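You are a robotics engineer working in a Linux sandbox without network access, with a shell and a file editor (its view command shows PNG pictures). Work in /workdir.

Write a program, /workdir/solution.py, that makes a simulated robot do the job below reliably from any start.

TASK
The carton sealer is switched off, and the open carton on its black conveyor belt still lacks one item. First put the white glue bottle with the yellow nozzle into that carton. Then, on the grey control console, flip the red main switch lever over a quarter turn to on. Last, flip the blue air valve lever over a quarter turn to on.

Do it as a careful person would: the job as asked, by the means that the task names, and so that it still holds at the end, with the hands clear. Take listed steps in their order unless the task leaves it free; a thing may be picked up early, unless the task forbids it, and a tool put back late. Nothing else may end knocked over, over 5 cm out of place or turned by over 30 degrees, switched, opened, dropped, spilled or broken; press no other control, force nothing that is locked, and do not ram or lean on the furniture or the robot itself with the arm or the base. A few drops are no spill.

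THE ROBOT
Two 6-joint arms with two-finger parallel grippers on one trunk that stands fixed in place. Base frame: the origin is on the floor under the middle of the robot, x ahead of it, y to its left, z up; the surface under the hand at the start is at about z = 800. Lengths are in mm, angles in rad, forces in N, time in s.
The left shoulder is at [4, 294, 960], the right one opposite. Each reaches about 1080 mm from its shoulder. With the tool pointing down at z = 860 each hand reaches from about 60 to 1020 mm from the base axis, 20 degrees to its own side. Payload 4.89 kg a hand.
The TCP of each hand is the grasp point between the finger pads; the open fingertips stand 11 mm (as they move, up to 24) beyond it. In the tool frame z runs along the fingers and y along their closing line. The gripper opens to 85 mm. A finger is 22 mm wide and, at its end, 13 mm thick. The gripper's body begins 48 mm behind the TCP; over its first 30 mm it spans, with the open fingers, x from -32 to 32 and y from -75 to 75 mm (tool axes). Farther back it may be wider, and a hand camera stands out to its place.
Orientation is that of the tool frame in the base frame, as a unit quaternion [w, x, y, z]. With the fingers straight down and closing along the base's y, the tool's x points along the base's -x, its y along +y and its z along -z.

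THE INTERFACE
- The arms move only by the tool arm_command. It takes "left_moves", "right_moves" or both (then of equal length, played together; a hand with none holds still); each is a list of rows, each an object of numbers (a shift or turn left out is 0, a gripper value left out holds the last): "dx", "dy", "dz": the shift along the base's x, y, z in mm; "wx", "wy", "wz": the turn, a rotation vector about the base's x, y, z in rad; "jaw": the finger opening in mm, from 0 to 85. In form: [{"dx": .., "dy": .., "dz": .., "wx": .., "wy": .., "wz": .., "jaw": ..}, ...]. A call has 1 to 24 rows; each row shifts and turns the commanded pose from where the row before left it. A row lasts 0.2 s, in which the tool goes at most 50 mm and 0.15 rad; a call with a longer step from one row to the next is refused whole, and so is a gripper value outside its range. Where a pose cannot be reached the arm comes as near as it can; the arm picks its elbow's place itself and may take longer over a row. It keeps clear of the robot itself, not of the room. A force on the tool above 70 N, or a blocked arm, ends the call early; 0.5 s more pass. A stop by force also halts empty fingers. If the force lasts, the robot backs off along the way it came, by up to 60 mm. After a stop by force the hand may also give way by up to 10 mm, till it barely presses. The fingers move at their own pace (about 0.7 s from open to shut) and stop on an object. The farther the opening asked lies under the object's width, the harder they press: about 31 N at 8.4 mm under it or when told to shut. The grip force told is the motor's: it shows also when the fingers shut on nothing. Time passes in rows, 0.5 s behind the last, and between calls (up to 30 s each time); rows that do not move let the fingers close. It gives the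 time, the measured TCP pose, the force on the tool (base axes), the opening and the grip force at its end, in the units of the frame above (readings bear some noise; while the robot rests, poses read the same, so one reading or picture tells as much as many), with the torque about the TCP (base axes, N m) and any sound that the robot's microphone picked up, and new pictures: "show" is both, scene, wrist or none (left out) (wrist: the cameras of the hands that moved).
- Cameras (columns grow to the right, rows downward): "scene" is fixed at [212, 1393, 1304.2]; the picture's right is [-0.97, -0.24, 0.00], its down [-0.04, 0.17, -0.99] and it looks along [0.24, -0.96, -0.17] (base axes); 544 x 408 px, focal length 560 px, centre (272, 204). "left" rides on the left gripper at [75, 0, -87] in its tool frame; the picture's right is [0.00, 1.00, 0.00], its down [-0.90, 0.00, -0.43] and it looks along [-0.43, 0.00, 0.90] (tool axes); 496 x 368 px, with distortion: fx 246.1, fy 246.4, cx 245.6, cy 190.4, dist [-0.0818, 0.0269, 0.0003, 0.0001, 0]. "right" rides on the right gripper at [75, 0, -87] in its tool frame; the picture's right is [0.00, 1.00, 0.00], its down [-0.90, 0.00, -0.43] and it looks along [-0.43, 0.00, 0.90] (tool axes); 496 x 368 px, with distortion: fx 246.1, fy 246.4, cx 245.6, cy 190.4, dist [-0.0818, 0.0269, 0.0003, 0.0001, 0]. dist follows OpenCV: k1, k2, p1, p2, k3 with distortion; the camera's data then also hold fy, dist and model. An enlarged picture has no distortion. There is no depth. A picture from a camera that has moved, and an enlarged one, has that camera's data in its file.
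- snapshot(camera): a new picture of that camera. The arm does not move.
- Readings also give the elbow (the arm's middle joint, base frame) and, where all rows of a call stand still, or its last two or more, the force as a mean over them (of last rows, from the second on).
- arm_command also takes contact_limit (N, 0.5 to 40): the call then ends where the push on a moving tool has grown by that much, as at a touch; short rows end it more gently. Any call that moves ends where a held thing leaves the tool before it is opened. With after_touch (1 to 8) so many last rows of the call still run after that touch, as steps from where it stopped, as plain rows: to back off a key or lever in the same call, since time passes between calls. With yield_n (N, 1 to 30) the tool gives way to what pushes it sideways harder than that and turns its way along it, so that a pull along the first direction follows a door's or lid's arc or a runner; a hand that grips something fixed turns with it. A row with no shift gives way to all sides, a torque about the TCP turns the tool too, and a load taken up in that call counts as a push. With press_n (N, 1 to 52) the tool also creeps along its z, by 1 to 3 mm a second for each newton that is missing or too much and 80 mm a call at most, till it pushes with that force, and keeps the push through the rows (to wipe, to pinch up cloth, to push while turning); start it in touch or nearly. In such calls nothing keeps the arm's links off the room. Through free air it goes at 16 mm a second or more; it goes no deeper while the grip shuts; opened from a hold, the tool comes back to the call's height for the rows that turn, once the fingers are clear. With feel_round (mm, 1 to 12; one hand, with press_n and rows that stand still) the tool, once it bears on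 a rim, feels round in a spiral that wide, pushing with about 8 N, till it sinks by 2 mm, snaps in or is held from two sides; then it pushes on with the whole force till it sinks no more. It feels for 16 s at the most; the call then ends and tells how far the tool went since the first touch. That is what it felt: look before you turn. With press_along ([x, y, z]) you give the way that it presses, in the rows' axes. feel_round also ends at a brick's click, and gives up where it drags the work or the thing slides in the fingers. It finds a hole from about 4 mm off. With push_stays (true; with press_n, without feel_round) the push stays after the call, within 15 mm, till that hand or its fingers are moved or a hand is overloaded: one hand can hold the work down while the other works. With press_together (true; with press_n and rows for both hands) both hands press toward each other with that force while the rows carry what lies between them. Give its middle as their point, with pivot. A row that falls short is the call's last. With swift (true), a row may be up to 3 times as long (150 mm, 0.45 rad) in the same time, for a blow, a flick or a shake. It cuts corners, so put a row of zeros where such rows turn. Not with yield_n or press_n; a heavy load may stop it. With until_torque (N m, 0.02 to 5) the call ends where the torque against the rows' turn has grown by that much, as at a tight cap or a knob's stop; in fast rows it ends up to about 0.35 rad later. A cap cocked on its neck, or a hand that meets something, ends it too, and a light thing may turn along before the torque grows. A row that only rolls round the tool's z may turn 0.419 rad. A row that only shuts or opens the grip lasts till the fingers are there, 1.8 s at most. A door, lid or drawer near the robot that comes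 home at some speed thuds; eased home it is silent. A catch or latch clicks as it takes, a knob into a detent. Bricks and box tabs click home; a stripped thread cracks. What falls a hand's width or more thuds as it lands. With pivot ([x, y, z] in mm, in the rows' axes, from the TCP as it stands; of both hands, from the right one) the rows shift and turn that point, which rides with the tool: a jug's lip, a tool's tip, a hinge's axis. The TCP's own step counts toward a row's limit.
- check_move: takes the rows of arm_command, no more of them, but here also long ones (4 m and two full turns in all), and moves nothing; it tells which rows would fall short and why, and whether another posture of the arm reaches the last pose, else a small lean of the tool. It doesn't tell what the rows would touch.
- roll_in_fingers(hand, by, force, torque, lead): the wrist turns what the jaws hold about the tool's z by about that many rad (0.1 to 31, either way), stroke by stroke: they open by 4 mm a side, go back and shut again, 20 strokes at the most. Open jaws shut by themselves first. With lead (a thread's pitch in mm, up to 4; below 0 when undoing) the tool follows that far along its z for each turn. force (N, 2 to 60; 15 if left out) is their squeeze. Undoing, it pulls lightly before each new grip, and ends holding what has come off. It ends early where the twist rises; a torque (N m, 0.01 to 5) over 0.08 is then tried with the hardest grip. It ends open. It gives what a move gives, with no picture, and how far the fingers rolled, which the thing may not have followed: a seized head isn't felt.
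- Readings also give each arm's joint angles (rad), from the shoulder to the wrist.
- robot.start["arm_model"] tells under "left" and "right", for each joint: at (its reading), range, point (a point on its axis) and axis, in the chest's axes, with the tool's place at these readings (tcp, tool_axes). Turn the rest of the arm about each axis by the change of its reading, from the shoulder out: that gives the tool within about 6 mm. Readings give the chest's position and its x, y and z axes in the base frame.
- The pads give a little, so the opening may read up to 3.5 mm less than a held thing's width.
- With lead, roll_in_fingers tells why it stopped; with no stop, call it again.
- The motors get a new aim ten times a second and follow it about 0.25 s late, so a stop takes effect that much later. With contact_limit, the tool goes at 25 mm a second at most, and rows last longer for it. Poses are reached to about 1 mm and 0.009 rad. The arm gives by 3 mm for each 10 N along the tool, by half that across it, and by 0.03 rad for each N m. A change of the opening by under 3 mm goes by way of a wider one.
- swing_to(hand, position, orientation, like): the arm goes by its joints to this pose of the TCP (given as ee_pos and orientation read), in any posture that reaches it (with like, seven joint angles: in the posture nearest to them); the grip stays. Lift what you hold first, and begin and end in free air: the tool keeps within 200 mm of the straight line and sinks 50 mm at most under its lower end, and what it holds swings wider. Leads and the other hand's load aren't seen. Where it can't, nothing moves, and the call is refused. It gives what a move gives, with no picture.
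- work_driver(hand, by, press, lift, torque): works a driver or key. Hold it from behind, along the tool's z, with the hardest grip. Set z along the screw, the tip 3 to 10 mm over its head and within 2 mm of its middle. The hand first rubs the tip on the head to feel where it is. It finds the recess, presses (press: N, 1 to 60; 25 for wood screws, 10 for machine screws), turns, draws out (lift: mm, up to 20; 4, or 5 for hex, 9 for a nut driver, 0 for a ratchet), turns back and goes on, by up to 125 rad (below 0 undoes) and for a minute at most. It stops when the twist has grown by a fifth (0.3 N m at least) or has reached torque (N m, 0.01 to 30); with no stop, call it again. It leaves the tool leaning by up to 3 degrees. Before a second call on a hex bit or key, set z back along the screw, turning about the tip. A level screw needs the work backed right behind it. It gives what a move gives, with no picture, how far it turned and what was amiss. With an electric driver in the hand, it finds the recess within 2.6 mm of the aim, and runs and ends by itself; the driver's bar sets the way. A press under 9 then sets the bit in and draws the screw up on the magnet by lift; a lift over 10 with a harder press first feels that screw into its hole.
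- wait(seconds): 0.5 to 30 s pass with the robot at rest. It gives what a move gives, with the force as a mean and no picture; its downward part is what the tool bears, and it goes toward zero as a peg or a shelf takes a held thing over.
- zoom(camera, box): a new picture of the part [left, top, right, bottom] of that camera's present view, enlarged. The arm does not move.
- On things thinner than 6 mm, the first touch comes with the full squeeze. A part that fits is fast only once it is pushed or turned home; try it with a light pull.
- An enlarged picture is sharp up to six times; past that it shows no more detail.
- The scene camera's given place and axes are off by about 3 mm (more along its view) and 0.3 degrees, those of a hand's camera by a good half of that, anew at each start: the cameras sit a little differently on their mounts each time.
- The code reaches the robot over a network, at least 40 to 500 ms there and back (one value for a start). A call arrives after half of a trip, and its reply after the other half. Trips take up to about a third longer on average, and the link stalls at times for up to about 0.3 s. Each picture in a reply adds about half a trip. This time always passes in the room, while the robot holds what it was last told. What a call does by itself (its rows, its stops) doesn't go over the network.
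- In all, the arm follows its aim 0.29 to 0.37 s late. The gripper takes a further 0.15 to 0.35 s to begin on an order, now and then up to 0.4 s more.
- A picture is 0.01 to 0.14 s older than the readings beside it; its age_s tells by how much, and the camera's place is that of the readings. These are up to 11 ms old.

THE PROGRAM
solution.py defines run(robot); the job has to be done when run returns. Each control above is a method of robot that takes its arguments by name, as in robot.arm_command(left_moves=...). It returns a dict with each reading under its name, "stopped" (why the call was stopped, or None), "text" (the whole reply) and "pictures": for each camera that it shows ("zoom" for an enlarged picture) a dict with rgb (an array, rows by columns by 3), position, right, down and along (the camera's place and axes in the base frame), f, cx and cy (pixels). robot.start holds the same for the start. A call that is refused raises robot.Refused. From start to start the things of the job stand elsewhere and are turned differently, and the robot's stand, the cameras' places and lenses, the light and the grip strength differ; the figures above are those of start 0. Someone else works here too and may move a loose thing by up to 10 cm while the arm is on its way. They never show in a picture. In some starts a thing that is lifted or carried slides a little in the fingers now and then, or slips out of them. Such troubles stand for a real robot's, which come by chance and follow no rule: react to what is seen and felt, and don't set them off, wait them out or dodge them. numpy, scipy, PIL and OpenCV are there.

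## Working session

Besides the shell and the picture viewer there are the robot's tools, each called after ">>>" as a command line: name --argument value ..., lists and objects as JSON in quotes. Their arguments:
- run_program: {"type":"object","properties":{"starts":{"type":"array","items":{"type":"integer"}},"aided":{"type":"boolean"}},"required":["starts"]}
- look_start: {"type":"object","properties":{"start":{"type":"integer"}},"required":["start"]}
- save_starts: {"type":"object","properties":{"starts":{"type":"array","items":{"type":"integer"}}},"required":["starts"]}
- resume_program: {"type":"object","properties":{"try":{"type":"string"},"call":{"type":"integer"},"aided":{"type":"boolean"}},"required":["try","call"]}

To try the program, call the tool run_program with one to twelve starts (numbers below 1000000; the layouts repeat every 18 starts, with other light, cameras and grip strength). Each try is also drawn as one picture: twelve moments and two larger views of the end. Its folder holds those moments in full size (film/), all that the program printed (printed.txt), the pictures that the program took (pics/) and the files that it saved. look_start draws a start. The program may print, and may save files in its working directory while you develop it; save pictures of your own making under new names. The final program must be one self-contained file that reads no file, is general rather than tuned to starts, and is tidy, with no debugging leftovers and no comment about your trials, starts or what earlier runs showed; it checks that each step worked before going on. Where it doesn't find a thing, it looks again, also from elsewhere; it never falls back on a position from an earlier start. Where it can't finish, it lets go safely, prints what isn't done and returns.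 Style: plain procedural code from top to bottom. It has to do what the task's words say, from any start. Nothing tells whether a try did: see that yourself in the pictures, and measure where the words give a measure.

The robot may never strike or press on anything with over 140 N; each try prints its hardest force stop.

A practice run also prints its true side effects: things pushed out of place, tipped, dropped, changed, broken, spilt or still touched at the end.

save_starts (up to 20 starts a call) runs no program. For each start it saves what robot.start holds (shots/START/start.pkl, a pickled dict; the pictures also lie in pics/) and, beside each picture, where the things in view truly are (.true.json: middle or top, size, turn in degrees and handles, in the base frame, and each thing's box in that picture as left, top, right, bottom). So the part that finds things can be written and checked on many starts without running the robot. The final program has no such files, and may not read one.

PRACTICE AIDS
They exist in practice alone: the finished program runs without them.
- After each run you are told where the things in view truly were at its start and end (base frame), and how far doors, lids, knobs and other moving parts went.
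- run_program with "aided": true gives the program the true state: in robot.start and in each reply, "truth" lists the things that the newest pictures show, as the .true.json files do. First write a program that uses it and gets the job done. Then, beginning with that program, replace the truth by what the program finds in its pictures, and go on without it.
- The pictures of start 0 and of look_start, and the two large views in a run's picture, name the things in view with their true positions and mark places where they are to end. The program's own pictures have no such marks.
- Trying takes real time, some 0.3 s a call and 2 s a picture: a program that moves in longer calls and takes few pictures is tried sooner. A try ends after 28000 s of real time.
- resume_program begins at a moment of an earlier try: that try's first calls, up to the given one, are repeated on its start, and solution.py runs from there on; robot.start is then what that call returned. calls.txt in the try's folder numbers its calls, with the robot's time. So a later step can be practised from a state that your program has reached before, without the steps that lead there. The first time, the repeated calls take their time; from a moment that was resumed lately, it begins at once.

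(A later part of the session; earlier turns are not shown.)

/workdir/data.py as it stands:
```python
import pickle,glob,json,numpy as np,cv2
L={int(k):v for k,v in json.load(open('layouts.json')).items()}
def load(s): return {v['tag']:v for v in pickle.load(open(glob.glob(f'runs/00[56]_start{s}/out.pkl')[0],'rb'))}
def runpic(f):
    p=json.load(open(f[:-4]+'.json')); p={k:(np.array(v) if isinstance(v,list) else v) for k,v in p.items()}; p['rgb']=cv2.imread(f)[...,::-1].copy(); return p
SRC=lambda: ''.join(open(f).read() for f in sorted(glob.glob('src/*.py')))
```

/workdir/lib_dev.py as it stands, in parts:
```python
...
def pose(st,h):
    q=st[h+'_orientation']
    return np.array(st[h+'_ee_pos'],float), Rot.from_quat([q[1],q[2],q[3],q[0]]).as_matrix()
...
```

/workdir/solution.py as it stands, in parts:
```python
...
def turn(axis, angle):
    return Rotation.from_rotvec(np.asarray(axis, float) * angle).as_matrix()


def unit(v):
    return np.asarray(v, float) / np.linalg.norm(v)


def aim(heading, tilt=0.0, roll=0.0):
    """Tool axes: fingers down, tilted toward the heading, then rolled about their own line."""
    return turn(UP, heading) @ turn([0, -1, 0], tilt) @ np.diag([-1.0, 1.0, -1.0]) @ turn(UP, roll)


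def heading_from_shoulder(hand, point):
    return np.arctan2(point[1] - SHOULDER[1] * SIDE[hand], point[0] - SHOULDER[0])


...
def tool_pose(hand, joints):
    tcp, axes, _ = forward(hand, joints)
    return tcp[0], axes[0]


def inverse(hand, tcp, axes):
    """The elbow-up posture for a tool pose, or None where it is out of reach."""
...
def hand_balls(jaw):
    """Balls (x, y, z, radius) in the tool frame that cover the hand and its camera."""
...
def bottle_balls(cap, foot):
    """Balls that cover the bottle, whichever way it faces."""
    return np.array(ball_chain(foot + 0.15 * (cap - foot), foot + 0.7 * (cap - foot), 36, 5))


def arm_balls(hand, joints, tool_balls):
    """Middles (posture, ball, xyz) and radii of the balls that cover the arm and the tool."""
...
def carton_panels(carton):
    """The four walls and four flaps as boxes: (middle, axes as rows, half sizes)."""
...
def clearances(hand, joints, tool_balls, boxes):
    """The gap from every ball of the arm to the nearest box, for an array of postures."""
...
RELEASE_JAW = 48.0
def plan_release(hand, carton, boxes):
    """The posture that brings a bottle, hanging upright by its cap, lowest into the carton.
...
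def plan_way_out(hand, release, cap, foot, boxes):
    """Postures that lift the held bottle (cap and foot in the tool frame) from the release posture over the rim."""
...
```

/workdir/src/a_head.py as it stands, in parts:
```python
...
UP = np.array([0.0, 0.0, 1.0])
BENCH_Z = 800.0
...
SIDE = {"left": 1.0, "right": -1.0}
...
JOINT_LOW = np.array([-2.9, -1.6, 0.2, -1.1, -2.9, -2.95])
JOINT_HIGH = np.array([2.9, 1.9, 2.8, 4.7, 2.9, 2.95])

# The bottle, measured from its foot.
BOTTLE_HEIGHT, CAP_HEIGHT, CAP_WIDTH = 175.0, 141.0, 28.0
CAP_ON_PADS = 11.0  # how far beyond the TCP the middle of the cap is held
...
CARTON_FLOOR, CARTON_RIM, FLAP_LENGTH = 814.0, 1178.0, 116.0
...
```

View /workdir/view/a.png

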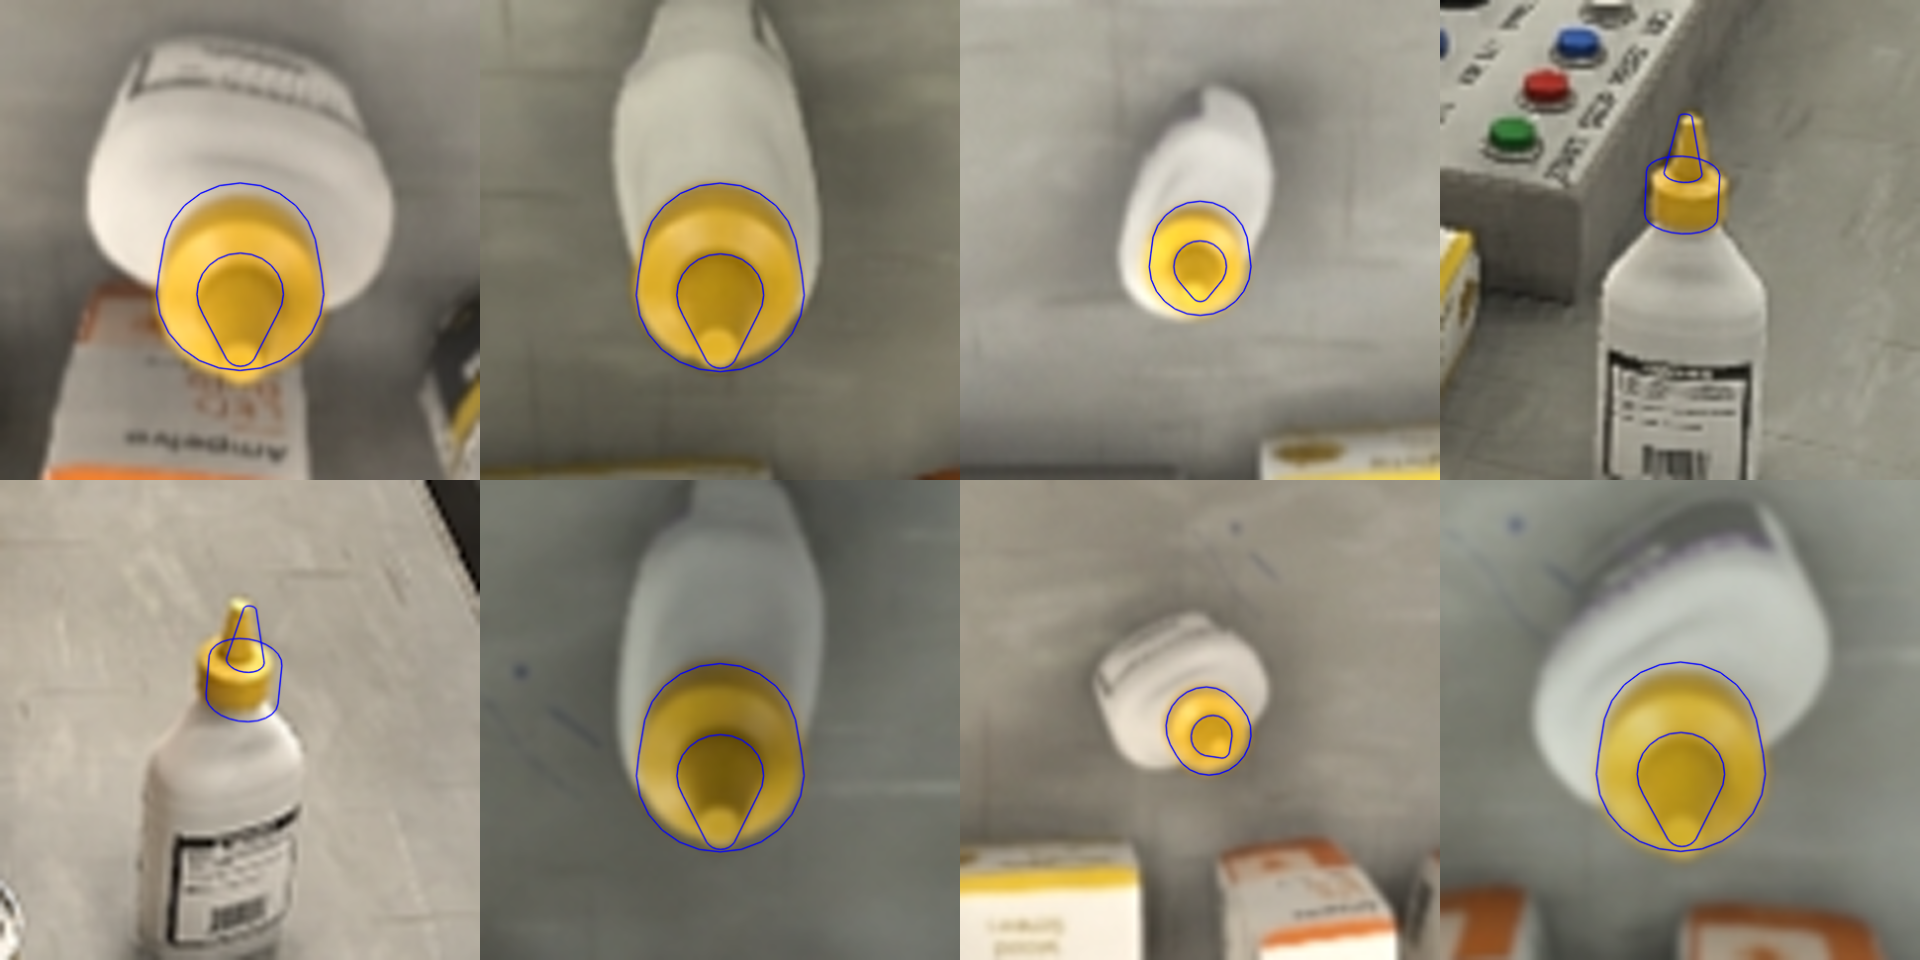

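```bash
cd /workdir && cat > src/e_cam.py <<'E'

# ---------------------------------------------------------------- pictures

# Middle hue and its spread in degrees, least saturation, least brightness.
COLOURS = {"yellow": (48, 11, 0.40, 0.15), "brown": (27, 12, 0.42, 0.03),
           "red": (0, 18, 0.38, 0.12), "blue": (222, 20, 0.28, 0.10)}


def coloured(picture, name):
    """1 where the picture has this colour, after taking out the camera's colour cast."""
    if "hsv" not in picture:
        rgb = cv2.GaussianBlur(np.asarray(picture["rgb"], np.float32) / 255, (0, 0), 0.6)
        high, low = rgb.max(2), rgb.min(2)
        grey = (low > 0.7 * high) & (high > 0.25) & (high < 0.95)
        if grey.mean() > 0.03:
            cast = np.median(rgb[grey] / rgb[grey].mean(1, keepdims=True), axis=0)
            rgb = rgb / cast
        picture["hsv"] = cv2.cvtColor(rgb, cv2.COLOR_RGB2HSV)
    if name not in picture:
        hue, saturation, value = np.moveaxis(picture["hsv"], 2, 0)
        middle, spread, least_saturation, least_value = COLOURS[name]
        near = np.abs((hue - middle + 180) % 360 - 180) < spread
        picture[name] = (near & (saturation > least_saturation) & (value > least_value)).astype(np.float32)
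    return picture[name]


def blobs(mask, least, most):
    """Middles of the mask's patches of this many pixels."""
    _, _, stats, middles = cv2.connectedComponentsWithStats(mask.astype(np.uint8))
    return [middle for middle, area in zip(middles[1:], stats[1:, cv2.CC_STAT_AREA]) if least <= area <= most]


def project(picture, points):
    """Pixels (column, row) of points in the base frame; NaN behind the camera."""
    offset = np.asarray(points, float) - picture["position"]
    depth = offset @ picture["along"]
    depth = np.where(depth > 10, depth, np.nan)
    x, y = offset @ picture["right"] / depth, offset @ picture["down"] / depth
    k1, k2, p1, p2, k3 = picture.get("dist", np.zeros(5))
    r2 = np.minimum(x * x + y * y, 2.5)
    gain = 1 + r2 * (k1 + r2 * (k2 + r2 * k3))
    x, y = x * gain + 2 * p1 * x * y + p2 * (r2 + 2 * x * x), y * gain + p1 * (r2 + 2 * y * y) + 2 * p2 * x * y
    return np.stack([picture["cx"] + picture["f"] * x, picture["cy"] + picture.get("fy", picture["f"]) * y], -1) - 0.5


def at_height(picture, pixel, z):
    """The point at height z that this pixel shows."""
    lens = np.array([[picture["f"], 0, picture["cx"] - 0.5],
                     [0, picture.get("fy", picture["f"]), picture["cy"] - 0.5], [0, 0, 1]])
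    distortion = np.asarray(picture.get("dist", np.zeros(5)), float)
    x, y = cv2.undistortPoints(np.array([[pixel]], float), lens, distortion)[0, 0]
    line = np.asarray(picture["along"]) + x * np.asarray(picture["right"]) + y * np.asarray(picture["down"])
    return picture["position"] + line * (z - picture["position"][2]) / min(line[2], -1e-3)


def sample(picture, image, points, outside=0.0):
    """The values of an image made from the picture, where it shows these points."""
    pixels = np.nan_to_num(project(picture, points), nan=-9.0)
    return ndimage.map_coordinates(image, [pixels[..., 1], pixels[..., 0]], order=1, cval=outside)


def rings(*profile):
    """Points round the z axis, at the given (radius, height) pairs."""
    angles = np.linspace(0, 2 * np.pi, 20, endpoint=False)
    return np.array([(radius * np.cos(a), radius * np.sin(a), z) for radius, z in profile for a in angles])


def match(picture, mask, parts):
    """How well the outline of some convex parts (arrays of points) agrees with the mask round it: 0 to 1."""
    corners = [project(picture, part) for part in parts]
    every = np.vstack(corners)
    if not np.isfinite(every).all():
        return 0.0
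    margin = 2 + 0.25 * np.ptp(every, axis=0).min()
    low = np.maximum(every.min(0) - margin, 0).astype(int)
    high = np.minimum(every.max(0) + margin + 1, mask.shape[::-1]).astype(int)
    if (high - low).min() < 2:
        return 0.0
    fine = np.zeros(4 * (high - low)[::-1], np.uint8)
    for pixels in corners:
        cv2.fillConvexPoly(fine, cv2.convexHull((64 * (pixels - low) + 24).astype(np.int32)), 255, shift=4)
    drawn = cv2.resize(fine, None, fx=0.25, fy=0.25, interpolation=cv2.INTER_AREA) / 255
    seen = mask[low[1]:high[1], low[0]:high[0]]
    both = (drawn * seen).sum()
    return both / (drawn.sum() + seen.sum() - both + 1)


def climb(score, guess, steps):
    """The values near the guess that score best, and that score."""
    simplex = np.vstack([np.zeros(len(steps)), np.eye(len(steps))])
    found = minimize(lambda x: -score(guess + x * steps), simplex[0], method="Nelder-Mead",
                     options=dict(initial_simplex=simplex, xatol=0.03, fatol=1e-3, maxfev=250))
    return guess + found.x * steps, -found.fun
E
cat > v.py <<'E'
from data import *
exec(SRC())
np.set_printoptions(precision=2,suppress=True,linewidth=200)
CAP=[rings((14.5,132),(14.5,146),(8,150)),rings((7.3,150),(3,175))]
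for s in range(18):
    d=load(s); b=np.array([*L[s]['bottle'][:2],800.]); out=[]
    for tag in ('start','b1','b2'):
        p=d[tag]['pics']['left']; m=coloured(p,'yellow')
        x,sc=climb(lambda x:match(p,m,[c+[*x,800] for c in CAP]),b[:2]+[3,-3],np.array([4,4.]))
        out+=[*(x-b[:2]),sc]
    p=d['b2']['pics']['left']; px=project(p,rings((9,148))+b).astype(int); h=p['hsv'][px[:,1],px[:,0]]
    p=d['c2']['pics']['left']; coloured(p,'brown'); c=np.array([*L[s]['carton'][:2],1175]); px=project(p,rings((60,0))+c).astype(int); g=p['hsv'][px[:,1],px[:,0]]
    print(s,np.array(out),h.min(0),h.max(0),g.min(0),g.max(0))
E
python3 v.py
```

```text
0 [3.79 2.53 0.74 3.29 0.17 0.94 3.15 0.12 0.95] [42.26  0.51  0.69] [46.36  0.81  0.95] [27.96  0.51  0.16] [31.55  0.64  0.32]
1 [ 1.56 -0.15  0.81  1.93 -0.32  0.86  1.87 -0.71  0.94] [43.29  0.52  0.82] [52.01  0.8   1.  ] [27.62  0.49  0.13] [30.57  0.69  0.32]
2 [ 3.32 -0.09  0.82  3.93 -0.76  0.77  4.24 -0.78  0.92] [45.33  0.28  0.76] [61.87  0.86  0.88] [27.8   0.51  0.15] [31.22  0.64  0.31]
3 [ 1.05 -1.01  0.93  0.59 -0.65  0.94  0.49 -0.59  0.96] [41.66  0.53  0.66] [44.99  0.81  0.83] [29.15  0.53  0.12] [32.88  0.66  0.27]
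4 [ 3.92 -0.73  0.92  4.38 -1.87  0.81  3.64 -1.38  0.92] [44.53  0.3   0.78] [61.64  0.85  0.96] [27.73  0.52  0.14] [30.95  0.7   0.34]
5 [ 1.11 -2.44  0.91  1.64 -1.14  0.9   1.44 -1.28  0.96] [41.04  0.47  0.65] [45.15  0.82  0.84] [27.73  0.45  0.16] [30.89  0.64  0.27]
6 [-4.99  2.25  0.95 -2.36  0.33  0.93 -2.05  0.36  0.97] [43.56  0.62  0.73] [47.08  0.85  0.95] [27.64  0.52  0.11] [31.55  0.7   0.32]
7 [ 2.46 -2.44  0.94  2.53 -0.18  0.93  1.7  -0.13  0.78] [41.18  0.52  0.63] [44.44  0.82  0.88] [25.99  0.54  0.1 ] [30.98  0.77  0.22]
8 [-1.15  0.4   0.94 -0.49 -0.59  0.94  0.   -0.49  0.94] [40.94  0.55  0.56] [44.78  0.81  0.75] [26.99  0.55  0.08] [33.27  0.79  0.22]
9 [-1.21  1.    0.93 -0.96 -0.02  0.91 -0.24  0.16  0.96] [41.33  0.52  0.5 ] [44.48  0.81  0.8 ] [27.62  0.53  0.06] [32.22  0.8   0.23]
10 [ 0.54  0.25  0.94  1.36 -0.33  0.95  1.4  -0.37  0.96] [42.44  0.48  0.61] [44.94  0.8   0.9 ] [14.8   0.53  0.03] [31.57  0.93  0.26]
11 [2.12 2.08 0.84 1.84 1.12 0.92 1.99 0.24 0.96] [43.64  0.44  0.65] [46.82  0.82  0.86] [28.43  0.53  0.14] [31.79  0.63  0.29]
12 [0.02 3.17 0.83 0.38 1.92 0.89 0.77 1.42 0.93] [42.64  0.31  0.51] [59.24  0.84  0.97] [18.85  0.54  0.04] [30.99  0.92  0.19]
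13 [ 2.61  0.4   0.86  4.23 -0.34  0.58  3.52 -0.39  0.89] [44.49  0.24  0.76] [67.67  0.83  0.97] [26.9   0.48  0.18] [30.65  0.66  0.39]
14 [ 2.02 -0.43  0.91  2.23 -0.67  0.94  1.21 -0.46  0.96] [43.45  0.47  0.66] [45.88  0.82  0.95] [26.32  0.53  0.13] [30.66  0.72  0.24]
15 [1.45 1.33 0.92 1.51 1.03 0.88 1.73 0.33 0.95] [43.42  0.37  0.55] [49.92  0.82  0.83] [28.13  0.49  0.15] [31.16  0.81  0.37]
16 [-2.21 -0.56  0.95  0.1  -1.27  0.94  0.28 -1.42  0.96] [42.76  0.56  0.65] [46.27  0.82  0.88] [22.88  0.52  0.08] [32.1   0.8   0.33]
17 [-1.94 -1.09  0.95 -0.77 -1.18  0.94 -0.52 -0.94  0.96] [42.23  0.53  0.61] [45.93  0.79  0.8 ] [22.66  0.51  0.05] [32.33  0.83  0.25]
```

```bash
cd /workdir && sed -i 's/"yellow": (48, 11, 0.40, 0.15)/"yellow": (53, 16, 0.33, 0.15)/' src/e_cam.py && cat > v.py <<'E'
from data import *
exec(SRC())
np.set_printoptions(precision=2,suppress=True,linewidth=200)
D={s:load(s) for s in range(18)}
for prof in ([(14.5,132),(14.5,146),(8,150)],[(14.5,135),(14.5,147),(8,152)],[(14,133),(15,146),(8,152)],[(14.5,134),(15,149),(8,152)],[(14,134),(14.5,150),(8,152)]):
  CAP=[rings(*prof),rings((7.3,150),(3,175))]; O=[]
  for s in range(18):
    d=D[s]; b=np.array([*L[s]['bottle'][:2],800.]); out=[]
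    for tag in ('start','b1','b2'):
        p=d[tag]['pics']['left']; m=coloured(p,'yellow')
        x,sc=climb(lambda x:match(p,m,[c+[*x,800] for c in CAP]),b[:2]+[3,-3],np.array([4,4.]))
        out+=[*(x-b[:2]),sc]
    O.append(out)
  O=np.array(O); print(prof); print(O.mean(0)); print(O.std(0)); print(O.min(0)); print(O.max(0))
E
python3 v.py
```

```text
[(14.5, 132), (14.5, 146), (8, 150)]
[ 0.87  0.35  0.92  1.41 -0.37  0.93  1.26 -0.39  0.93]
[2.2  1.54 0.06 1.8  0.92 0.02 1.53 0.72 0.04]
[-4.42 -2.27  0.69 -2.38 -1.77  0.86 -2.06 -1.59  0.76]
[3.82 3.39 0.95 4.5  2.07 0.95 4.21 1.49 0.97]
[(14.5, 135), (14.5, 147), (8, 152)]
[ 0.63 -0.21  0.91  0.81 -0.33  0.93  0.8  -0.34  0.92]
[1.98 1.27 0.06 1.73 0.95 0.02 1.5  0.7  0.04]
[-3.82 -1.89  0.68 -2.62 -1.78  0.86 -2.74 -1.41  0.75]
[3.7  2.55 0.94 3.92 2.36 0.95 3.63 1.4  0.96]
[(14, 133), (15, 146), (8, 152)]
[ 0.68 -0.15  0.91  0.7  -0.36  0.93  0.68 -0.37  0.93]
[2.06 1.29 0.06 1.79 0.9  0.03 1.52 0.73 0.04]
[-3.95 -1.9   0.68 -3.   -1.73  0.85 -2.61 -1.45  0.76]
[3.73 2.54 0.95 3.77 2.14 0.95 3.66 1.46 0.96]
[(14.5, 134), (15, 149), (8, 152)]
[ 0.5  -0.44  0.92  0.45 -0.4   0.92  0.31 -0.35  0.94]
[1.98 1.27 0.05 1.83 0.93 0.03 1.53 0.75 0.04]
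[-4.29 -2.24  0.71 -3.21 -1.78  0.82 -3.14 -1.59  0.79]
[3.67 2.1  0.96 3.74 2.04 0.95 3.23 1.54 0.97]
[(14, 134), (14.5, 150), (8, 152)]
[ 0.45 -0.56  0.92  0.22 -0.36  0.93  0.02 -0.35  0.94]
[1.91 1.21 0.06 1.8  0.92 0.03 1.54 0.73 0.04]
[-3.71 -2.44  0.69 -3.48 -1.76  0.85 -3.37 -1.51  0.78]
[3.64 2.13 0.96 3.32 2.09 0.95 2.93 1.53 0.97]
```

```bash
cd /workdir && cat > src/d_move.py <<'E'

# ---------------------------------------------------------------- moving

latest = {}  # the newest readings
in_the_way = []  # boxes that long moves keep clear of


def note(reply):
    """Keep a reply's readings, and with each of its pictures the places of the arms."""
    latest.pop("heard", None)
    latest.update(reply)
    for picture in reply.get("pictures", {}).values():
        picture["arms"] = [arm_balls(hand, joints_now(hand), hand_balls(width_now(hand))) for hand in SIDE]
    return reply


def pose_now(hand):
    w, x, y, z = latest[hand + "_orientation"]
    return np.array(latest[hand + "_ee_pos"], float), Rotation.from_quat([x, y, z, w]).as_matrix()


def joints_now(hand):
    return np.array(latest[hand + "_joint angles"], float)[[0, 1, 3, 4, 5, 6]]


def width_now(hand):
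    return latest[hand + "_width"]


def look(robot, camera):
    return note(robot.snapshot(camera=camera))["pictures"][camera]


def play(robot, hand, rows, **options):
    """Run rows, in as many calls as they need. False if a call was stopped."""
    for first in range(0, len(rows), 24):
        if note(robot.arm_command(**{hand + "_moves": rows[first:first + 24]}, **options))["stopped"]:
            return False
    return True


def rows_through(hand, poses, step):
    """Rows that lead from the present pose through the given ones, at most step mm at a time."""
    rows = []
    here, facing = pose_now(hand)
    for tcp, axes in poses:
        shift, spin = tcp - here, Rotation.from_matrix(axes @ facing.T).as_rotvec()
        count = int(max(np.linalg.norm(shift) / step, np.linalg.norm(spin) / min(0.14, step / 220))) + 1
        rows += [dict(zip(("dx", "dy", "dz", "wx", "wy", "wz"), map(float, np.r_[shift, spin] / count)))] * count
        here, facing = tcp, axes
    return rows


def move(robot, hand, poses, step=45.0, **options):
    """Move through the poses. True if the hand arrived."""
    ran = play(robot, hand, rows_through(hand, poses, step), **options)
    return ran and np.linalg.norm(pose_now(hand)[0] - poses[-1][0]) < 15


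def rise(robot, hand, height):
    tcp, axes = pose_now(hand)
    return move(robot, hand, [(tcp + height * UP, axes)], 25)


def set_jaw(robot, hand, opening):
    play(robot, hand, [{"jaw": float(opening)}, {}])
    return width_now(hand)


def joint_line(start, end):
    return np.linspace(start, end, int(np.abs((end - start) * [2.5, 2.5, 1.5, 1, 1, 1]).max() / 0.13) + 2)[1:]


def route(hand, goal, tool):
    """Poses that lead to a posture, arching up as far as is needed to pass what is in the way."""
    line = joint_line(joints_now(hand), goal)
    arch = np.sin(np.linspace(0, np.pi, len(line) + 1))[1:, None] * [0, -1, 0, -1, 0, 0]
    ways = [line + height * arch for height in np.arange(0, 0.6, 0.05)]
    gaps = [np.minimum(clearances(hand, way, tool, in_the_way).min(1), 50).sum() for way in ways]
    best = next(way for way, gap in zip(ways, gaps) if gap > max(gaps) - 10)
    return [tool_pose(hand, joints) for joints in best]


def travel(robot, hand, tcp, axes):
    """Take an empty hand to a pose. True if it arrived."""
    goal = inverse(hand, tcp, axes)
    return goal is not None and move(robot, hand, route(hand, goal, hand_balls(85)))


def park(robot, hand):
    """Draw a hand back to its own side, with its camera toward the belt."""
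    tcp, heading = PARKING[hand]
    return travel(robot, hand, tcp, aim(heading, 0.8))
E
python3 - <<'E'
s=open('/workdir/src/e_cam.py').read()
s=s.replace('''def rings(*profile):''','''def uncovered(picture):
    """1 where the robot's arms do not hide the room."""
    if "uncovered" not in picture:
        mask = np.ones(picture["rgb"].shape[:2], np.float32)
        for middles, radii in picture["arms"]:
            depths = (middles[0] - picture["position"]) @ picture["along"]
            for pixel, radius, depth in zip(project(picture, middles[0]), radii, depths):
                if depth > radius + 25 and np.abs(pixel).max() < 5000:
                    size = picture["f"] * (radius + 0.012 * depth) / depth
                    cv2.circle(mask, (int(pixel[0]), int(pixel[1])), int(size), 0, -1)
        picture["uncovered"] = mask
    return picture["uncovered"]


def rings(*profile):''')
s=s.replace('''def match(picture, mask, parts):
    """How well the outline of some convex parts (arrays of points) agrees with the mask round it: 0 to 1."""''','''def match(picture, colour, parts, counted=None):
    """How well the outline of some convex parts (arrays of points) agrees with a patch of colour: 0 to 1."""
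    mask = coloured(picture, colour)''')
s=s.replace('''    seen = mask[low[1]:high[1], low[0]:high[0]]
''','''    window = np.s_[low[1]:high[1], low[0]:high[0]]
    seen = mask[window]
    if counted is not None:
        drawn, seen = drawn * counted[window], seen * counted[window]
''')
open('/workdir/src/e_cam.py','w').write(s)
s=open('/workdir/src/a_head.py').read()
s=s.replace('''JOINT_HIGH = np.array([2.9, 1.9, 2.8, 4.7, 2.9, 2.95])
''','''JOINT_HIGH = np.array([2.9, 1.9, 2.8, 4.7, 2.9, 2.95])
PARKING = {"left": ((400, 680, 1400), -0.75), "right": ((400, -400, 1400), 0.75)}  # TCP and heading
''')
open('/workdir/src/a_head.py','w').write(s)
E
cat > src/f_find.py <<'E'

# ---------------------------------------------------------------- finding the carton

def box_corners(middle, axes, half):
    signs = np.array([(x, y, z) for x in (-1, 1) for y in (-1, 1) for z in (-1, 1)])
    return middle + (signs * half) @ np.array(axes)


CARTON_BOXES = [box_corners(*panel) for panel in carton_panels([0, 0, 0])]
CARTON_PARTS = [np.vstack(CARTON_BOXES[::2])] + CARTON_BOXES[1::2]
CARTON_EDGES = np.vstack([middle + half[1] * axes[1] + np.linspace(-0.9, 0.9, 40)[:, None] * half[0] * axes[0]
                          for middle, axes, half in carton_panels([0, 0, 0])[1::2]])


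def placed(points, pose):
    """Points of a thing that stands at (x, y, turn)."""
    return points @ turn(UP, pose[2]).T + [pose[0], pose[1], 0]


def carton_match(picture, carton):
    return match(picture, "brown", [placed(part, carton) for part in CARTON_PARTS], uncovered(picture))


def on_belt(picture, carton):
    """Whether the surface round the carton is the black belt."""
    ground = placed(np.vstack([rings((radius, BENCH_Z)) for radius in range(140, 300, 20)]), carton)
    bare = sample(picture, uncovered(picture) * (1 - coloured(picture, "brown")), ground) > 0.9
    brightness = picture["hsv"][..., 2]
    dark = sample(picture, brightness, ground) < 0.5 * np.percentile(brightness, 85)
    return (bare & dark).sum() > 0.4 * bare.sum()


def spot_carton(picture):
    """The rough pose (x, y, turn) of the open carton on the belt, or None."""
    grid = np.array([(x, y, 1050.0) for x in range(600, 1300, 70) for y in range(-500, 900, 70)])
    places = grid[sample(picture, coloured(picture, "brown"), grid) > 0.5]
    guesses = [np.array([x, y, spin]) for x, y, _ in places if on_belt(picture, [x, y, 0])
               for spin in np.arange(0, np.pi, np.pi / 6)]
    guesses.sort(key=lambda guess: -carton_match(picture, guess))
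    fits = [climb(lambda pose: carton_match(picture, pose), guess, np.array([30, 30, 0.2])) for guess in guesses[:3]]
    fits = [(pose, score) for pose, score in fits if score > 0.7 and on_belt(picture, pose)]
    return max(fits, key=lambda fit: fit[1])[0] if fits else None


def measure_carton(picture, rough):
    """The carton's pose from its outline and the light cut edges of its flaps, and how well the outline fits."""
    coloured(picture, "brown")
    light = np.log(picture["hsv"][..., 2] + 0.1)
    ridges = cv2.GaussianBlur(np.minimum(cv2.morphologyEx(light, cv2.MORPH_TOPHAT, np.ones((7, 7))), 0.5), (0, 0), 1.2)

    def score(pose):
        return carton_match(picture, pose) + 0.5 * sample(picture, ridges, placed(CARTON_EDGES, pose)).mean()

    rough = climb(lambda pose: carton_match(picture, pose), rough, np.array([30, 30, 0.2]))[0]
    lengthwise = np.array([np.cos(rough[2]), np.sin(rough[2]), 0])
    fits = [climb(score, rough + [0, 0, flip] + shift * lengthwise, np.array([6, 6, 0.03]))
            for flip in (0, np.pi) for shift in (-15, 0, 15)]
    best = max(fits, key=lambda fit: fit[1])[0]
    return best, carton_match(picture, best)


def look_into(robot, carton):
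    """A picture of the carton from as nearly above it as the left arm reaches."""
    heading = heading_from_shoulder("left", carton)
    for back in range(150, 500, 25):
        tcp = np.array([carton[0] - back * np.cos(heading), carton[1] - back * np.sin(heading), 1470])
        axes = aim(heading, 0.45 + back / 520, 2.75)
        posture = inverse("left", tcp, axes)
        if posture is not None and posture[2] > 0.4:
            travel(robot, "left", tcp, axes)
            break
    return look(robot, "left")


def find_carton(robot):
    for y, heading in ((130, -0.2), (350, 0.0), (-50, -0.4), (200, -0.1)):
        travel(robot, "left", [540, y, 1450], aim(heading, 0.35))
        carton = spot_carton(look(robot, "left"))
        for _ in range(0 if carton is None else 3):
            before = carton
            carton, score = measure_carton(look_into(robot, carton), carton)
            if score > 0.85 and np.linalg.norm(carton[:2] - before[:2]) < 35:
                return carton
    return None


def carton_moved(robot, carton, watch):
    """Whether cardboard shows round the carton's top where the earlier pictures in watch have none."""
    surroundings = placed(box_corners([0, 0, 1095], np.eye(3), [310, 250, 95]), carton)
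    for camera, before in watch.items():
        now = look(robot, camera)
        region = np.zeros(now["rgb"].shape[:2], np.float32)
        cv2.fillConvexPoly(region, cv2.convexHull(np.nan_to_num(project(now, surroundings)).astype(np.int32)), 1)
        new = coloured(now, "brown") * (1 - coloured(before, "brown")) * uncovered(now) * uncovered(before) * region
        mm_per_pixel = np.linalg.norm(now["position"] - surroundings.mean(0)) / now["f"]
        area = cv2.morphologyEx(new, cv2.MORPH_OPEN, np.ones((2, 2))).sum() * mm_per_pixel ** 2
        if area > 1500:
            return True
    return False


def shows_bottle_in(picture, carton):
    """Whether the yellow cap is seen through the carton's opening."""
    rim = min(CARTON_RIM, picture["position"][2] - 1)
    least = 150 * (picture["f"] / (picture["position"][2] - CARTON_FLOOR)) ** 2
    for pixel in blobs(coloured(picture, "yellow"), least, 10000):
        passes = np.array([at_height(picture, pixel, z)[:2] for z in (rim, CARTON_FLOOR + CAP_HEIGHT)])
        if np.all(np.abs((passes - carton[:2]) @ turn(UP, carton[2])[:2, :2]) < [160, 105]):
            return True
    return False


# ---------------------------------------------------------------- finding the bottle

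CAP_PARTS = [rings((14, -7), (14.5, 9), (8, 11)), rings((7.3, 9), (3, 34))]


def cap_match(pictures, cap, axis):
    """How well the worst of the pictures shows the yellow cap with this middle and this direction of the nozzle."""
    across = unit(np.cross(axis, [0.3, 0.5, 0.4]))
    frame = np.array([across, np.cross(axis, across), axis])
    return min(match(picture, "yellow", [cap + part @ frame for part in CAP_PARTS]) for picture in pictures)


def level(heading):
    return np.array([np.cos(heading), np.sin(heading), 0.0])


def spot_standing(pictures, near=None):
    """The middle of the cap of a bottle that stands on the bench, or None."""
    z = BENCH_Z + CAP_HEIGHT
    guesses = [at_height(pictures[-1], pixel, z + 5) - 5 * UP for pixel in blobs(coloured(pictures[-1], "yellow"), 40, 9000)]
    fits = [climb(lambda xy: cap_match(pictures, [*xy, z], UP), guess[:2], np.array([4.0, 4.0])) for guess in guesses
            if (near is None or np.linalg.norm(guess - near) < 130) and cap_match(pictures, guess, UP) > 0.25]
    xy, score = max(fits, key=lambda fit: fit[1], default=(None, 0))
    return np.array([*xy, z]) if score > 0.6 else None


def find_bottle(robot):
    """The cap's middle and the nozzle's direction, as two pictures from different places agree on them."""
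    pictures = []
    for x, y in ((330, 100), (330, 400), (420, 680), (450, 380), (450, 80), (330, -80)):
        travel(robot, "left", [x, y, 1300], aim(0))
        pictures = pictures[-1:] + [look(robot, "left")]
        cap = spot_standing(pictures) if len(pictures) == 2 else None
        if cap is not None:
            return cap, UP
    return None


# ---------------------------------------------------------------- finding the levers

LEVER_PARTS = [rings((19.5, 861), (19.5, 868)), box_corners([0, 0, 880], np.eye(3), [21.5, 5.5, 13])]


def lever_match(pictures, colour, lever):
    return np.mean([match(picture, colour, [placed(part, lever) for part in LEVER_PARTS]) for picture in pictures])


def measure_lever(pictures, colour, xy):
    """The pose (x, y, heading of the bar) of the lever near a place, and how well it fits."""
    guess = max((np.array([*xy[:2], heading]) for heading in np.arange(0, np.pi, np.pi / 8)),
                key=lambda lever: lever_match(pictures, colour, lever))
    return climb(lambda lever: lever_match(pictures, colour, lever), guess, np.array([3, 3, 0.15]))


def spot_levers(picture):
    """The red lever in its yellow ring and the blue one beside it, or None."""
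    found = {}
    for colour in ("red", "blue"):
        places = [at_height(picture, pixel, 875) for pixel in blobs(coloured(picture, colour), 150, 5000)]
        found[colour] = [measure_lever([picture], colour, place) for place in places]
    pairs = [(min(red_score, blue_score), red, blue) for red, red_score in found["red"] for blue, blue_score in found["blue"]
             if 50 < np.linalg.norm(red[:2] - blue[:2]) < 150
             and sample(picture, coloured(picture, "yellow"), placed(rings((25, LEVER_FOOT)), red)).mean() > 0.35]
    score, red, blue = max(pairs, key=lambda pair: pair[0], default=(0, None, None))
    return {"red": red, "blue": blue} if score > 0.65 else None


def find_levers(robot):
    for x, y in ((470, -130), (470, -300), (470, 40), (520, -130)):
        travel(robot, "right", [x, y, 1130], aim(0))
        levers = spot_levers(look(robot, "right"))
        if levers is not None:
            return levers
    return None
E
cat > src/g_job.py <<'E'

# ---------------------------------------------------------------- packing the bottle

LIFT = 330.0


def plan_grasp(hand, cap, release):
    """A pose for gripping the cap that lets the bottle hang upright in the release posture, or None."""
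    options = []
    for spin in np.arange(0, 2 * np.pi, 0.1):
        axes = turn(UP, spin) @ tool_pose(hand, release)[1]
        tcp = cap - CAP_ON_PADS * axes[:, 2]
        low, high = (inverse(hand, tcp + height * UP, axes) for height in (0, LIFT))
        if low is not None and high is not None and high[2] > 0.4:
            options.append((abs(low[5] - 0.8 * release[5]), tcp, axes))
    return min(options, key=lambda option: option[0])[1:] if options else None


def choose_hand(cap, releases):
    """The hand that reaches the bottle and can set it lowest into the carton, or None."""
    able = [hand for hand in SIDE if releases[hand] is not None and plan_grasp(hand, cap, releases[hand][0])]
    return min(able, key=lambda hand: releases[hand][1] + (15 if hand == "right" else 0), default=None)


def grip_cap(robot, hand, cap, release):
    """Go down on the cap, following it if it has been moved, and grip it. True if it is in the fingers."""
    tcp, axes = plan_grasp(hand, cap, release)
    set_jaw(robot, hand, 70)
    if not travel(robot, hand, tcp + 170 * UP, axes):
        return False
    for height in (170, 70, 70, 70, 70):
        move(robot, hand, [(tcp + height * UP, axes)])
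        seen = spot_standing([look(robot, hand)], cap)
        if seen is None or plan_grasp(hand, seen, release) is None:
            return False
        shift, cap = np.linalg.norm(seen - cap), seen
        tcp, axes = plan_grasp(hand, cap, release) if shift > 20 else (cap - CAP_ON_PADS * axes[:, 2], axes)
        if height == 70 and shift < 5:
            break
    if move(robot, hand, [(tcp + 40 * UP, axes), (tcp, axes)], 10, contact_limit=5):
        seen = spot_standing([look(robot, hand)], cap)
        if seen is not None and np.linalg.norm(seen - cap) < 6 and abs(set_jaw(robot, hand, 0) - CAP_WIDTH) < 5:
            return True
    set_jaw(robot, hand, 70)
    return False


def cap_in_hand(robot, hand, upright):
    """How far the cap sits from its place on the pads, along the bottle (upright is in tool axes); None if unseen."""
    picture = look(robot, hand)
    tcp, axes = pose_now(hand)

    def score(x):
        axis = axes @ turn([0, 1, 0], x[2]) @ upright
        return cap_match([picture], tcp + axes @ [0, x[1], CAP_ON_PADS] - x[0] * axis, axis)

    fit, agreement = climb(score, np.zeros(3), np.array([5, 2, 0.1]))
    return fit[0] if agreement > 0.5 else None


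def carry(robot, hand, poses, step, upright, seat):
    """Carry the bottle through the poses in short calls. False as soon as it slides in the fingers or is stopped."""
    rows = rows_through(hand, poses, step)
    for first in range(0, len(rows), 4):
        if not play(robot, hand, rows[first:first + 4]) or width_now(hand) < CAP_WIDTH - 5:
            return False
        now = cap_in_hand(robot, hand, upright)
        if now is None or now - seat > 5:
            return False
    return True


def put_back(robot, hand, tcp, axes, tool):
    """Stand whatever is still in the fingers where it was picked up, and let go."""
    if width_now(hand) > 3 and np.linalg.norm(pose_now(hand)[0][:2] - tcp[:2]) > 10:
        move(robot, hand, route(hand, inverse(hand, tcp + LIFT * UP, axes), tool), 30)
    if width_now(hand) > 3 and pose_now(hand)[0][2] > tcp[2] + 45:
        move(robot, hand, [(tcp + 45 * UP, axes)], 25)
    if width_now(hand) > 3:
        move(robot, hand, [(tcp - 2 * UP, axes)], 3, contact_limit=3)
    set_jaw(robot, hand, 70)


def bring_in(robot, hand, carton, release, watch):
    """Take the gripped bottle into the carton and let go. True if it is then seen in there."""
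    tcp, axes = pose_now(hand)
    upright, cap = axes[2], np.array([0, 0, CAP_ON_PADS])
    foot = cap - CAP_HEIGHT * upright
    tool = np.vstack([hand_balls(CAP_WIDTH), bottle_balls(cap, foot)])
    postures = plan_way_out(hand, release, cap, foot, carton_panels(carton))[0]
    way = [tool_pose(hand, joints) for joints in postures]
    seat = cap_in_hand(robot, hand, upright)
    over_carton = (seat is not None
                   and carry(robot, hand, [(tcp + 100 * UP, axes)], 7, upright, seat)
                   and carry(robot, hand, [(tcp + LIFT * UP, axes)], 20, upright, seat)
                   and carry(robot, hand, route(hand, postures[-1], tool), 35, upright, seat))
    if not over_carton or carton_moved(robot, carton, watch):
        put_back(robot, hand, tcp, axes, tool)
        return False
    if move(robot, hand, way[-2:1:-1], 20):
        move(robot, hand, way[1::-1], 4, contact_limit=3)
    set_jaw(robot, hand, RELEASE_JAW)
    nearest = int(np.argmin([np.linalg.norm(pose[0] - pose_now(hand)[0]) for pose in way[:-1]]))
    move(robot, hand, way[nearest + 1:nearest + 4], 15)
    seen = shows_bottle_in(look(robot, hand), carton)
    move(robot, hand, way[nearest + 4:] or way[-1:], 25)
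    return seen


def pack_bottle(robot):
    carton, watch = None, {}
    for _ in range(10):
        park(robot, "right")
        bottle = find_bottle(robot)
        if bottle is None:
            if carton is not None and shows_bottle_in(look_into(robot, carton), carton):
                return True
            return False
        cap, axis = bottle
        if carton is None or carton_moved(robot, carton, {"scene": watch["scene"]}):
            carton = find_carton(robot)
            if carton is None:
                return False
            watch = {"scene": look(robot, "scene")}
            in_the_way[1:] = carton_panels(carton)
            releases = {hand: plan_release(hand, carton, carton_panels(carton)) for hand in SIDE}
        hand = choose_hand(cap, releases)
        if hand is None:
            return False
        idle = "right" if hand == "left" else "left"
        park(robot, idle)
        watch = {"scene": watch["scene"], idle: look(robot, idle)}
        if grip_cap(robot, hand, cap, releases[hand][0]) and bring_in(robot, hand, carton, releases[hand][0], watch):
            return True
        rise(robot, hand, max(0, 1120 - pose_now(hand)[0][2]))
    return False


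# ---------------------------------------------------------------- turning the levers

def turn_on(robot, colour, lever):
    """Turn a lever a quarter turn clockwise. True if it is then seen to stand so."""
    off = lever[2] % np.pi
    set_jaw(robot, "right", 36)
    pictures = []
    for heading in (off - np.pi / 2, off):
        travel(robot, "right", [*lever[:2], 975], aim(heading))
        pictures.append(look(robot, "right"))
    lever, score = measure_lever(pictures, colour, lever)
    off += (lever[2] - off + np.pi / 2) % np.pi - np.pi / 2
    on, heading = off - np.pi / 2, off
    for _ in range(3):
        above, grip = np.array([*lever[:2], 975]), np.array([*lever[:2], LEVER_GRIP])
        move(robot, "right", [(grip + 30 * UP, aim(heading))])
        if move(robot, "right", [(grip, aim(heading))], 8, contact_limit=8) and abs(set_jaw(robot, "right", 0) - 12) < 5:
            move(robot, "right", [(grip, aim(on + 0.2))], 25)
            play(robot, "right", [{"wz": -0.02}] * 16, until_torque=0.4)
        set_jaw(robot, "right", 36)
        rise(robot, "right", 40)
        move(robot, "right", [(above, aim(on))])
        now, score = measure_lever([look(robot, "right")], colour, lever)
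        heading = on + (now[2] - on + 0.5) % np.pi - 0.5
        if score > 0.7 and abs(heading - on) < 0.1:
            return True
    return False


def run(robot):
    note(robot.start)
    in_the_way[:] = [([600, 0, 880], np.eye(3), [600, 1500, 80])]
    undone = ["the glue bottle is not in the carton", "the main switch is not on", "the air valve is not on"]
    if pack_bottle(robot):
        undone.pop(0)
        park(robot, "left")
        levers = find_levers(robot)
        for colour in ("red", "blue"):
            if levers is None or not turn_on(robot, colour, levers[colour]):
                break
            undone.pop(0)
    for hand in SIDE:
        rise(robot, hand, max(0, 1120 - pose_now(hand)[0][2]))
        park(robot, hand)
    print("Not done: " + "; ".join(undone) + "." if undone else "Done.")
E
cat >> src/a_head.py <<'E'

# The levers: the height of the console's face, and that of the TCP when it grips a bar.
LEVER_FOOT, LEVER_GRIP = 860.0, 896.0
E
cat > dev.py <<'E'


# ================= dev only
import pickle, time, functools
np.set_printoptions(precision=2, suppress=True, linewidth=200)
_LOG = open('log.txt', 'w'); _depth = [0]; _T = {}; _pics = []
def _s(v):
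    if isinstance(v, dict): return '<pic>' if 'rgb' in v else '{' + ','.join('%s:%s' % (k, _s(x)) for k, x in v.items()) + '}'
    if isinstance(v, (list, tuple)): return '[%d]' % len(v) if len(v) > 6 else '(' + ','.join(_s(x) for x in v) + ')'
    if isinstance(v, np.ndarray): return str(v) if v.size < 8 else '<arr>'
    if isinstance(v, (float, np.floating)): return '%.2f' % v
    return str(v) if isinstance(v, (str, int, bool, np.bool_, type(None))) else ''
def log(*a): print('%6.1f' % latest.get('time', 0), ' ' * _depth[0], *a, file=_LOG, flush=True)
def _wrap(name, args=False):
    f = globals()[name]
    def g(*a, **k):
        _depth[0] += 1; t = time.process_time()
        try: r = f(*a, **k)
        finally: _depth[0] -= 1
        t = time.process_time() - t
        log(name, _s([x for x in a if isinstance(x, str)]) if args else '', '->', _s(r), '(%.1fs)' % t if t > 1 else ''); return r
    globals()[name] = g
for _n in 'spot_carton measure_carton find_carton carton_moved shows_bottle_in spot_standing spot_lying find_bottle spot_levers choose_hand grip_cap cap_in_hand put_back bring_in stand_up pack_bottle'.split():
    if _n in globals(): _wrap(_n)
for _n in 'plan_release turn_on'.split(): _wrap(_n, True)
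_note = note
def note(r):
    _note(r)
    if r.get('stopped'): log('STOP', r['stopped'][:70], latest['left_ee_pos'], latest['right_ee_pos'])
    if r.get('heard'): log('HEARD', r['heard'])
    for h in SIDE:
        F = np.linalg.norm(latest[h + '_wrist_force'])
        if F > 12: log('FORCE', h, latest[h + '_wrist_force'], latest[h + '_wrist_torque'])
        w = latest[h + '_width']
        if abs(w - _T.get(h, w)) > 1.5: log('width', h, w, 'z', latest[h + '_ee_pos'][2])
        _T[h] = w
    for c, p in r.get('pictures', {}).items():
        _pics.append(dict({k: v for k, v in p.items()}, cam=c, time=latest['time'], pose={h: pose_now(h) for h in SIDE}))
    for t in r.get('truth', []):
        n = t['name']
        if n in ('craft glue bottle', 'open carton') or 'flap of the open' in n or n in ('main switch', 'air valve'):
            key = n + (str(t['centre'][1] > 560) if n == 'open carton' else '')
            v = np.array([*t['centre'], t.get('yaw', t.get('now', 0)), t.get('tilt', 0)], float)
            held = n.startswith('craft') and min(latest[h + '_width'] for h in SIDE) < 33
            if held:
                h = min(SIDE, key=lambda h: latest[h + '_width']); p, R = pose_now(h); key += ' in hand'; v = R.T @ (v[:3] - p)
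            if key not in _T and 'flap' in n: _T[key] = v
            if key not in _T or np.abs(v - _T[key]).max() > 2.1: log('TRUTH', key, v); _T[key] = v
    return r
_run = run
def run(robot):
    try: _run(robot)
    finally: pickle.dump(_pics, open('pics.pkl', 'wb'))
E
cat > mk.sh <<'E'
cat src/*.py > solution.py
[ "$1" = final ] || cat dev.py $1 >> solution.py
python3 -c "exec(open('solution.py').read())"
E
bash mk.sh
```

```text
(no output)
```

>>> run_program --starts '[0,16]' --aided true

```text
start 0: the program crashed; ended at 24 s after 10 calls; force stops 0; side effects: none; picture: runs/010_start0/film.png
truly, at the start (base frame, mm): craft glue bottle middle [429.0, 354.0, 887.0], turned 78.0 degrees; main switch middle [590.0, -70.0, 872.0], turned to 0.0 degrees (shut 0.0, open 90.0); air valve middle [590.0, -150.0, 872.0], turned to 0.0 degrees (shut 0.0, open 90.0); reset button middle [505.0, -175.0, 866.0], slid to -0.0 (shut 0.0, open 5.0); stop button middle [505.0, -120.0, 866.0], slid to -0.0 (shut 0.0, open 5.0); jog button middle [505.0, -230.0, 866.0], slid to -0.0 (shut 0.0, open 5.0); start button middle [505.0, -65.0, 866.0], slid to -0.0 (shut 0.0, open 5.0)
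truly, at the end (base frame, mm): craft glue bottle middle [429.0, 354.0, 887.0], turned 78.0 degrees; open carton top [906.0, 157.0, 814.0], turned 130.0 degrees; main switch middle [590.0, -70.0, 872.0], turned to 0.0 degrees (shut 0.0, open 90.0); air valve middle [590.0, -150.0, 872.0], turned to 0.0 degrees (shut 0.0, open 90.0); leading flap of the open carton middle [801.0, 280.0, 1113.0], turned to 17.0 degrees (shut 90.0, open 0.0); back flap of the open carton middle [814.0, 78.0, 1120.0], turned to -3.0 degrees (shut 90.0, open 0.0); front flap of the open carton middle [997.0, 235.0, 1120.0], turned to -2.0 degrees (shut 90.0, open 0.0)
truly, parts that move: main switch turns from 0 (shut) to 90 (open) degrees: 0 at the start, 0 to 0 on the way, 0 at the end; air valve turns from 0 (shut) to 90 (open) degrees: 0 at the start, 0 to 0 on the way, 0 at the end; reset button slides from 0 (shut) to 5 (open) mm: -0 at the start, -0 to -0 on the way, -0 at the end; stop button slides from 0 (shut) to 5 (open) mm: -0 at the start, -0 to -0 on the way, -0 at the end; jog button slides from 0 (shut) to 5 (open) mm: -0 at the start, -0 to -0 on the way, -0 at the end; start button slides from 0 (shut) to 5 (open) mm: -0 at the start, -0 to -0 on the way, -0 at the end; back flap of the open carton turns from 90 (shut) to 0 (open) degrees: -3 at the start, -3 to -3 on the way, -3 at the end; leading flap of the open carton turns from 90 (shut) to 0 (open) degrees: 17 at the start, 17 to 17 on the way, 17 at the end
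Traceback (most recent call last):
  File "solution.py", line 866, in run
    try: _run(robot)
         ~~~~^^^^^^^
  File "solution.py", line 803, in run
    if pack_bottle(robot):
       ~~~~~~~~~~~^^^^^^^
  File "solution.py", line 832, in g
    try: r = f(*a, **k)
             ~^^^^^^^^^
  File "solution.py", line 752, in pack_bottle
    carton = find_carton(robot)
  File "solution.py", line 832, in g
    try: r = f(*a, **k)
             ~^^^^^^^^^
  File "solution.py", line 526, in find_carton
    carton, score = measure_carton(look_into(robot, carton), carton)
                                   ~~~~~~~~~^^^^^^^^^^^^^^^
  File "solution.py", line 517, in look_into
    return look(robot, "left")
  File "solution.py", line 272, in look
    return note(robot.snapshot(camera=camera))["pictures"][camera]
           ~~~~^^^^^^^^^^^^^^^^^^^^^^^^^^^^^^^
  File "solution.py", line 856, in note
    key = n + (str(t['centre'][1] > 560) if n == 'open carton' else '')
                   ~^^^^^^^^^^
KeyError: 'centre'

start 16: the program crashed; ended at 25 s after 10 calls; force stops 0; side effects: none; picture: runs/010_start16/film.png
truly, at the start (base frame, mm): craft glue bottle middle [250.0, 217.0, 887.0], turned 140.0 degrees; main switch middle [590.0, -70.0, 872.0], turned to 0.0 degrees (shut 0.0, open 90.0); air valve middle [590.0, -150.0, 872.0], turned to 0.0 degrees (shut 0.0, open 90.0); light bulb box middle [505.0, 239.0, 859.0], turned -82.0 degrees; start button middle [505.0, -65.0, 866.0], slid to -0.0 (shut 0.0, open 5.0); box of wood screws middle [510.0, 109.0, 826.0], turned -87.0 degrees
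truly, at the end (base frame, mm): craft glue bottle middle [250.0, 217.0, 887.0], turned 140.0 degrees; open carton top [903.0, -81.0, 814.0], turned 64.0 degrees; main switch middle [590.0, -70.0, 872.0], turned to 0.0 degrees (shut 0.0, open 90.0); air valve middle [590.0, -150.0, 872.0], turned to 0.0 degrees (shut 0.0, open 90.0); back flap of the open carton middle [794.0, -28.0, 1120.0], turned to -3.0 degrees (shut 90.0, open 0.0); leading flap of the open carton middle [973.0, 64.0, 1113.0], turned to 17.0 degrees (shut 90.0, open 0.0); trailing flap of the open carton middle [826.0, -239.0, 1115.0], turned to 3.0 degrees (shut 90.0, open 0.0)
truly, parts that move: main switch turns from 0 (shut) to 90 (open) degrees: 0 at the start, 0 to 0 on the way, 0 at the end; air valve turns from 0 (shut) to 90 (open) degrees: 0 at the start, 0 to 0 on the way, 0 at the end; start button slides from 0 (shut) to 5 (open) mm: -0 at the start, -0 to -0 on the way, -0 at the end; back flap of the open carton turns from 90 (shut) to 0 (open) degrees: -3 at the start, -3 to -3 on the way, -3 at the end; leading flap of the open carton turns from 90 (shut) to 0 (open) degrees: 17 at the start, 17 to 17 on the way, 17 at the end; trailing flap of the open carton turns from 90 (shut) to 0 (open) degrees: 3 at the start, 3 to 3 on the way, 3 at the end
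Traceback (most recent call last):
  File "solution.py", line 866, in run
    try: _run(robot)
         ~~~~^^^^^^^
  File "solution.py", line 803, in run
    if pack_bottle(robot):
       ~~~~~~~~~~~^^^^^^^
  File "solution.py", line 832, in g
    try: r = f(*a, **k)
             ~^^^^^^^^^
  File "solution.py", line 752, in pack_bottle
    carton = find_carton(robot)
  File "solution.py", line 832, in g
    try: r = f(*a, **k)
             ~^^^^^^^^^
  File "solution.py", line 526, in find_carton
    carton, score = measure_carton(look_into(robot, carton), carton)
                                   ~~~~~~~~~^^^^^^^^^^^^^^^
  File "solution.py", line 517, in look_into
    return look(robot, "left")
  File "solution.py", line 272, in look
    return note(robot.snapshot(camera=camera))["pictures"][camera]
           ~~~~^^^^^^^^^^^^^^^^^^^^^^^^^^^^^^^
  File "solution.py", line 856, in note
    key = n + (str(t['centre'][1] > 560) if n == 'open carton' else '')
                   ~^^^^^^^^^^
KeyError: 'centre'
```

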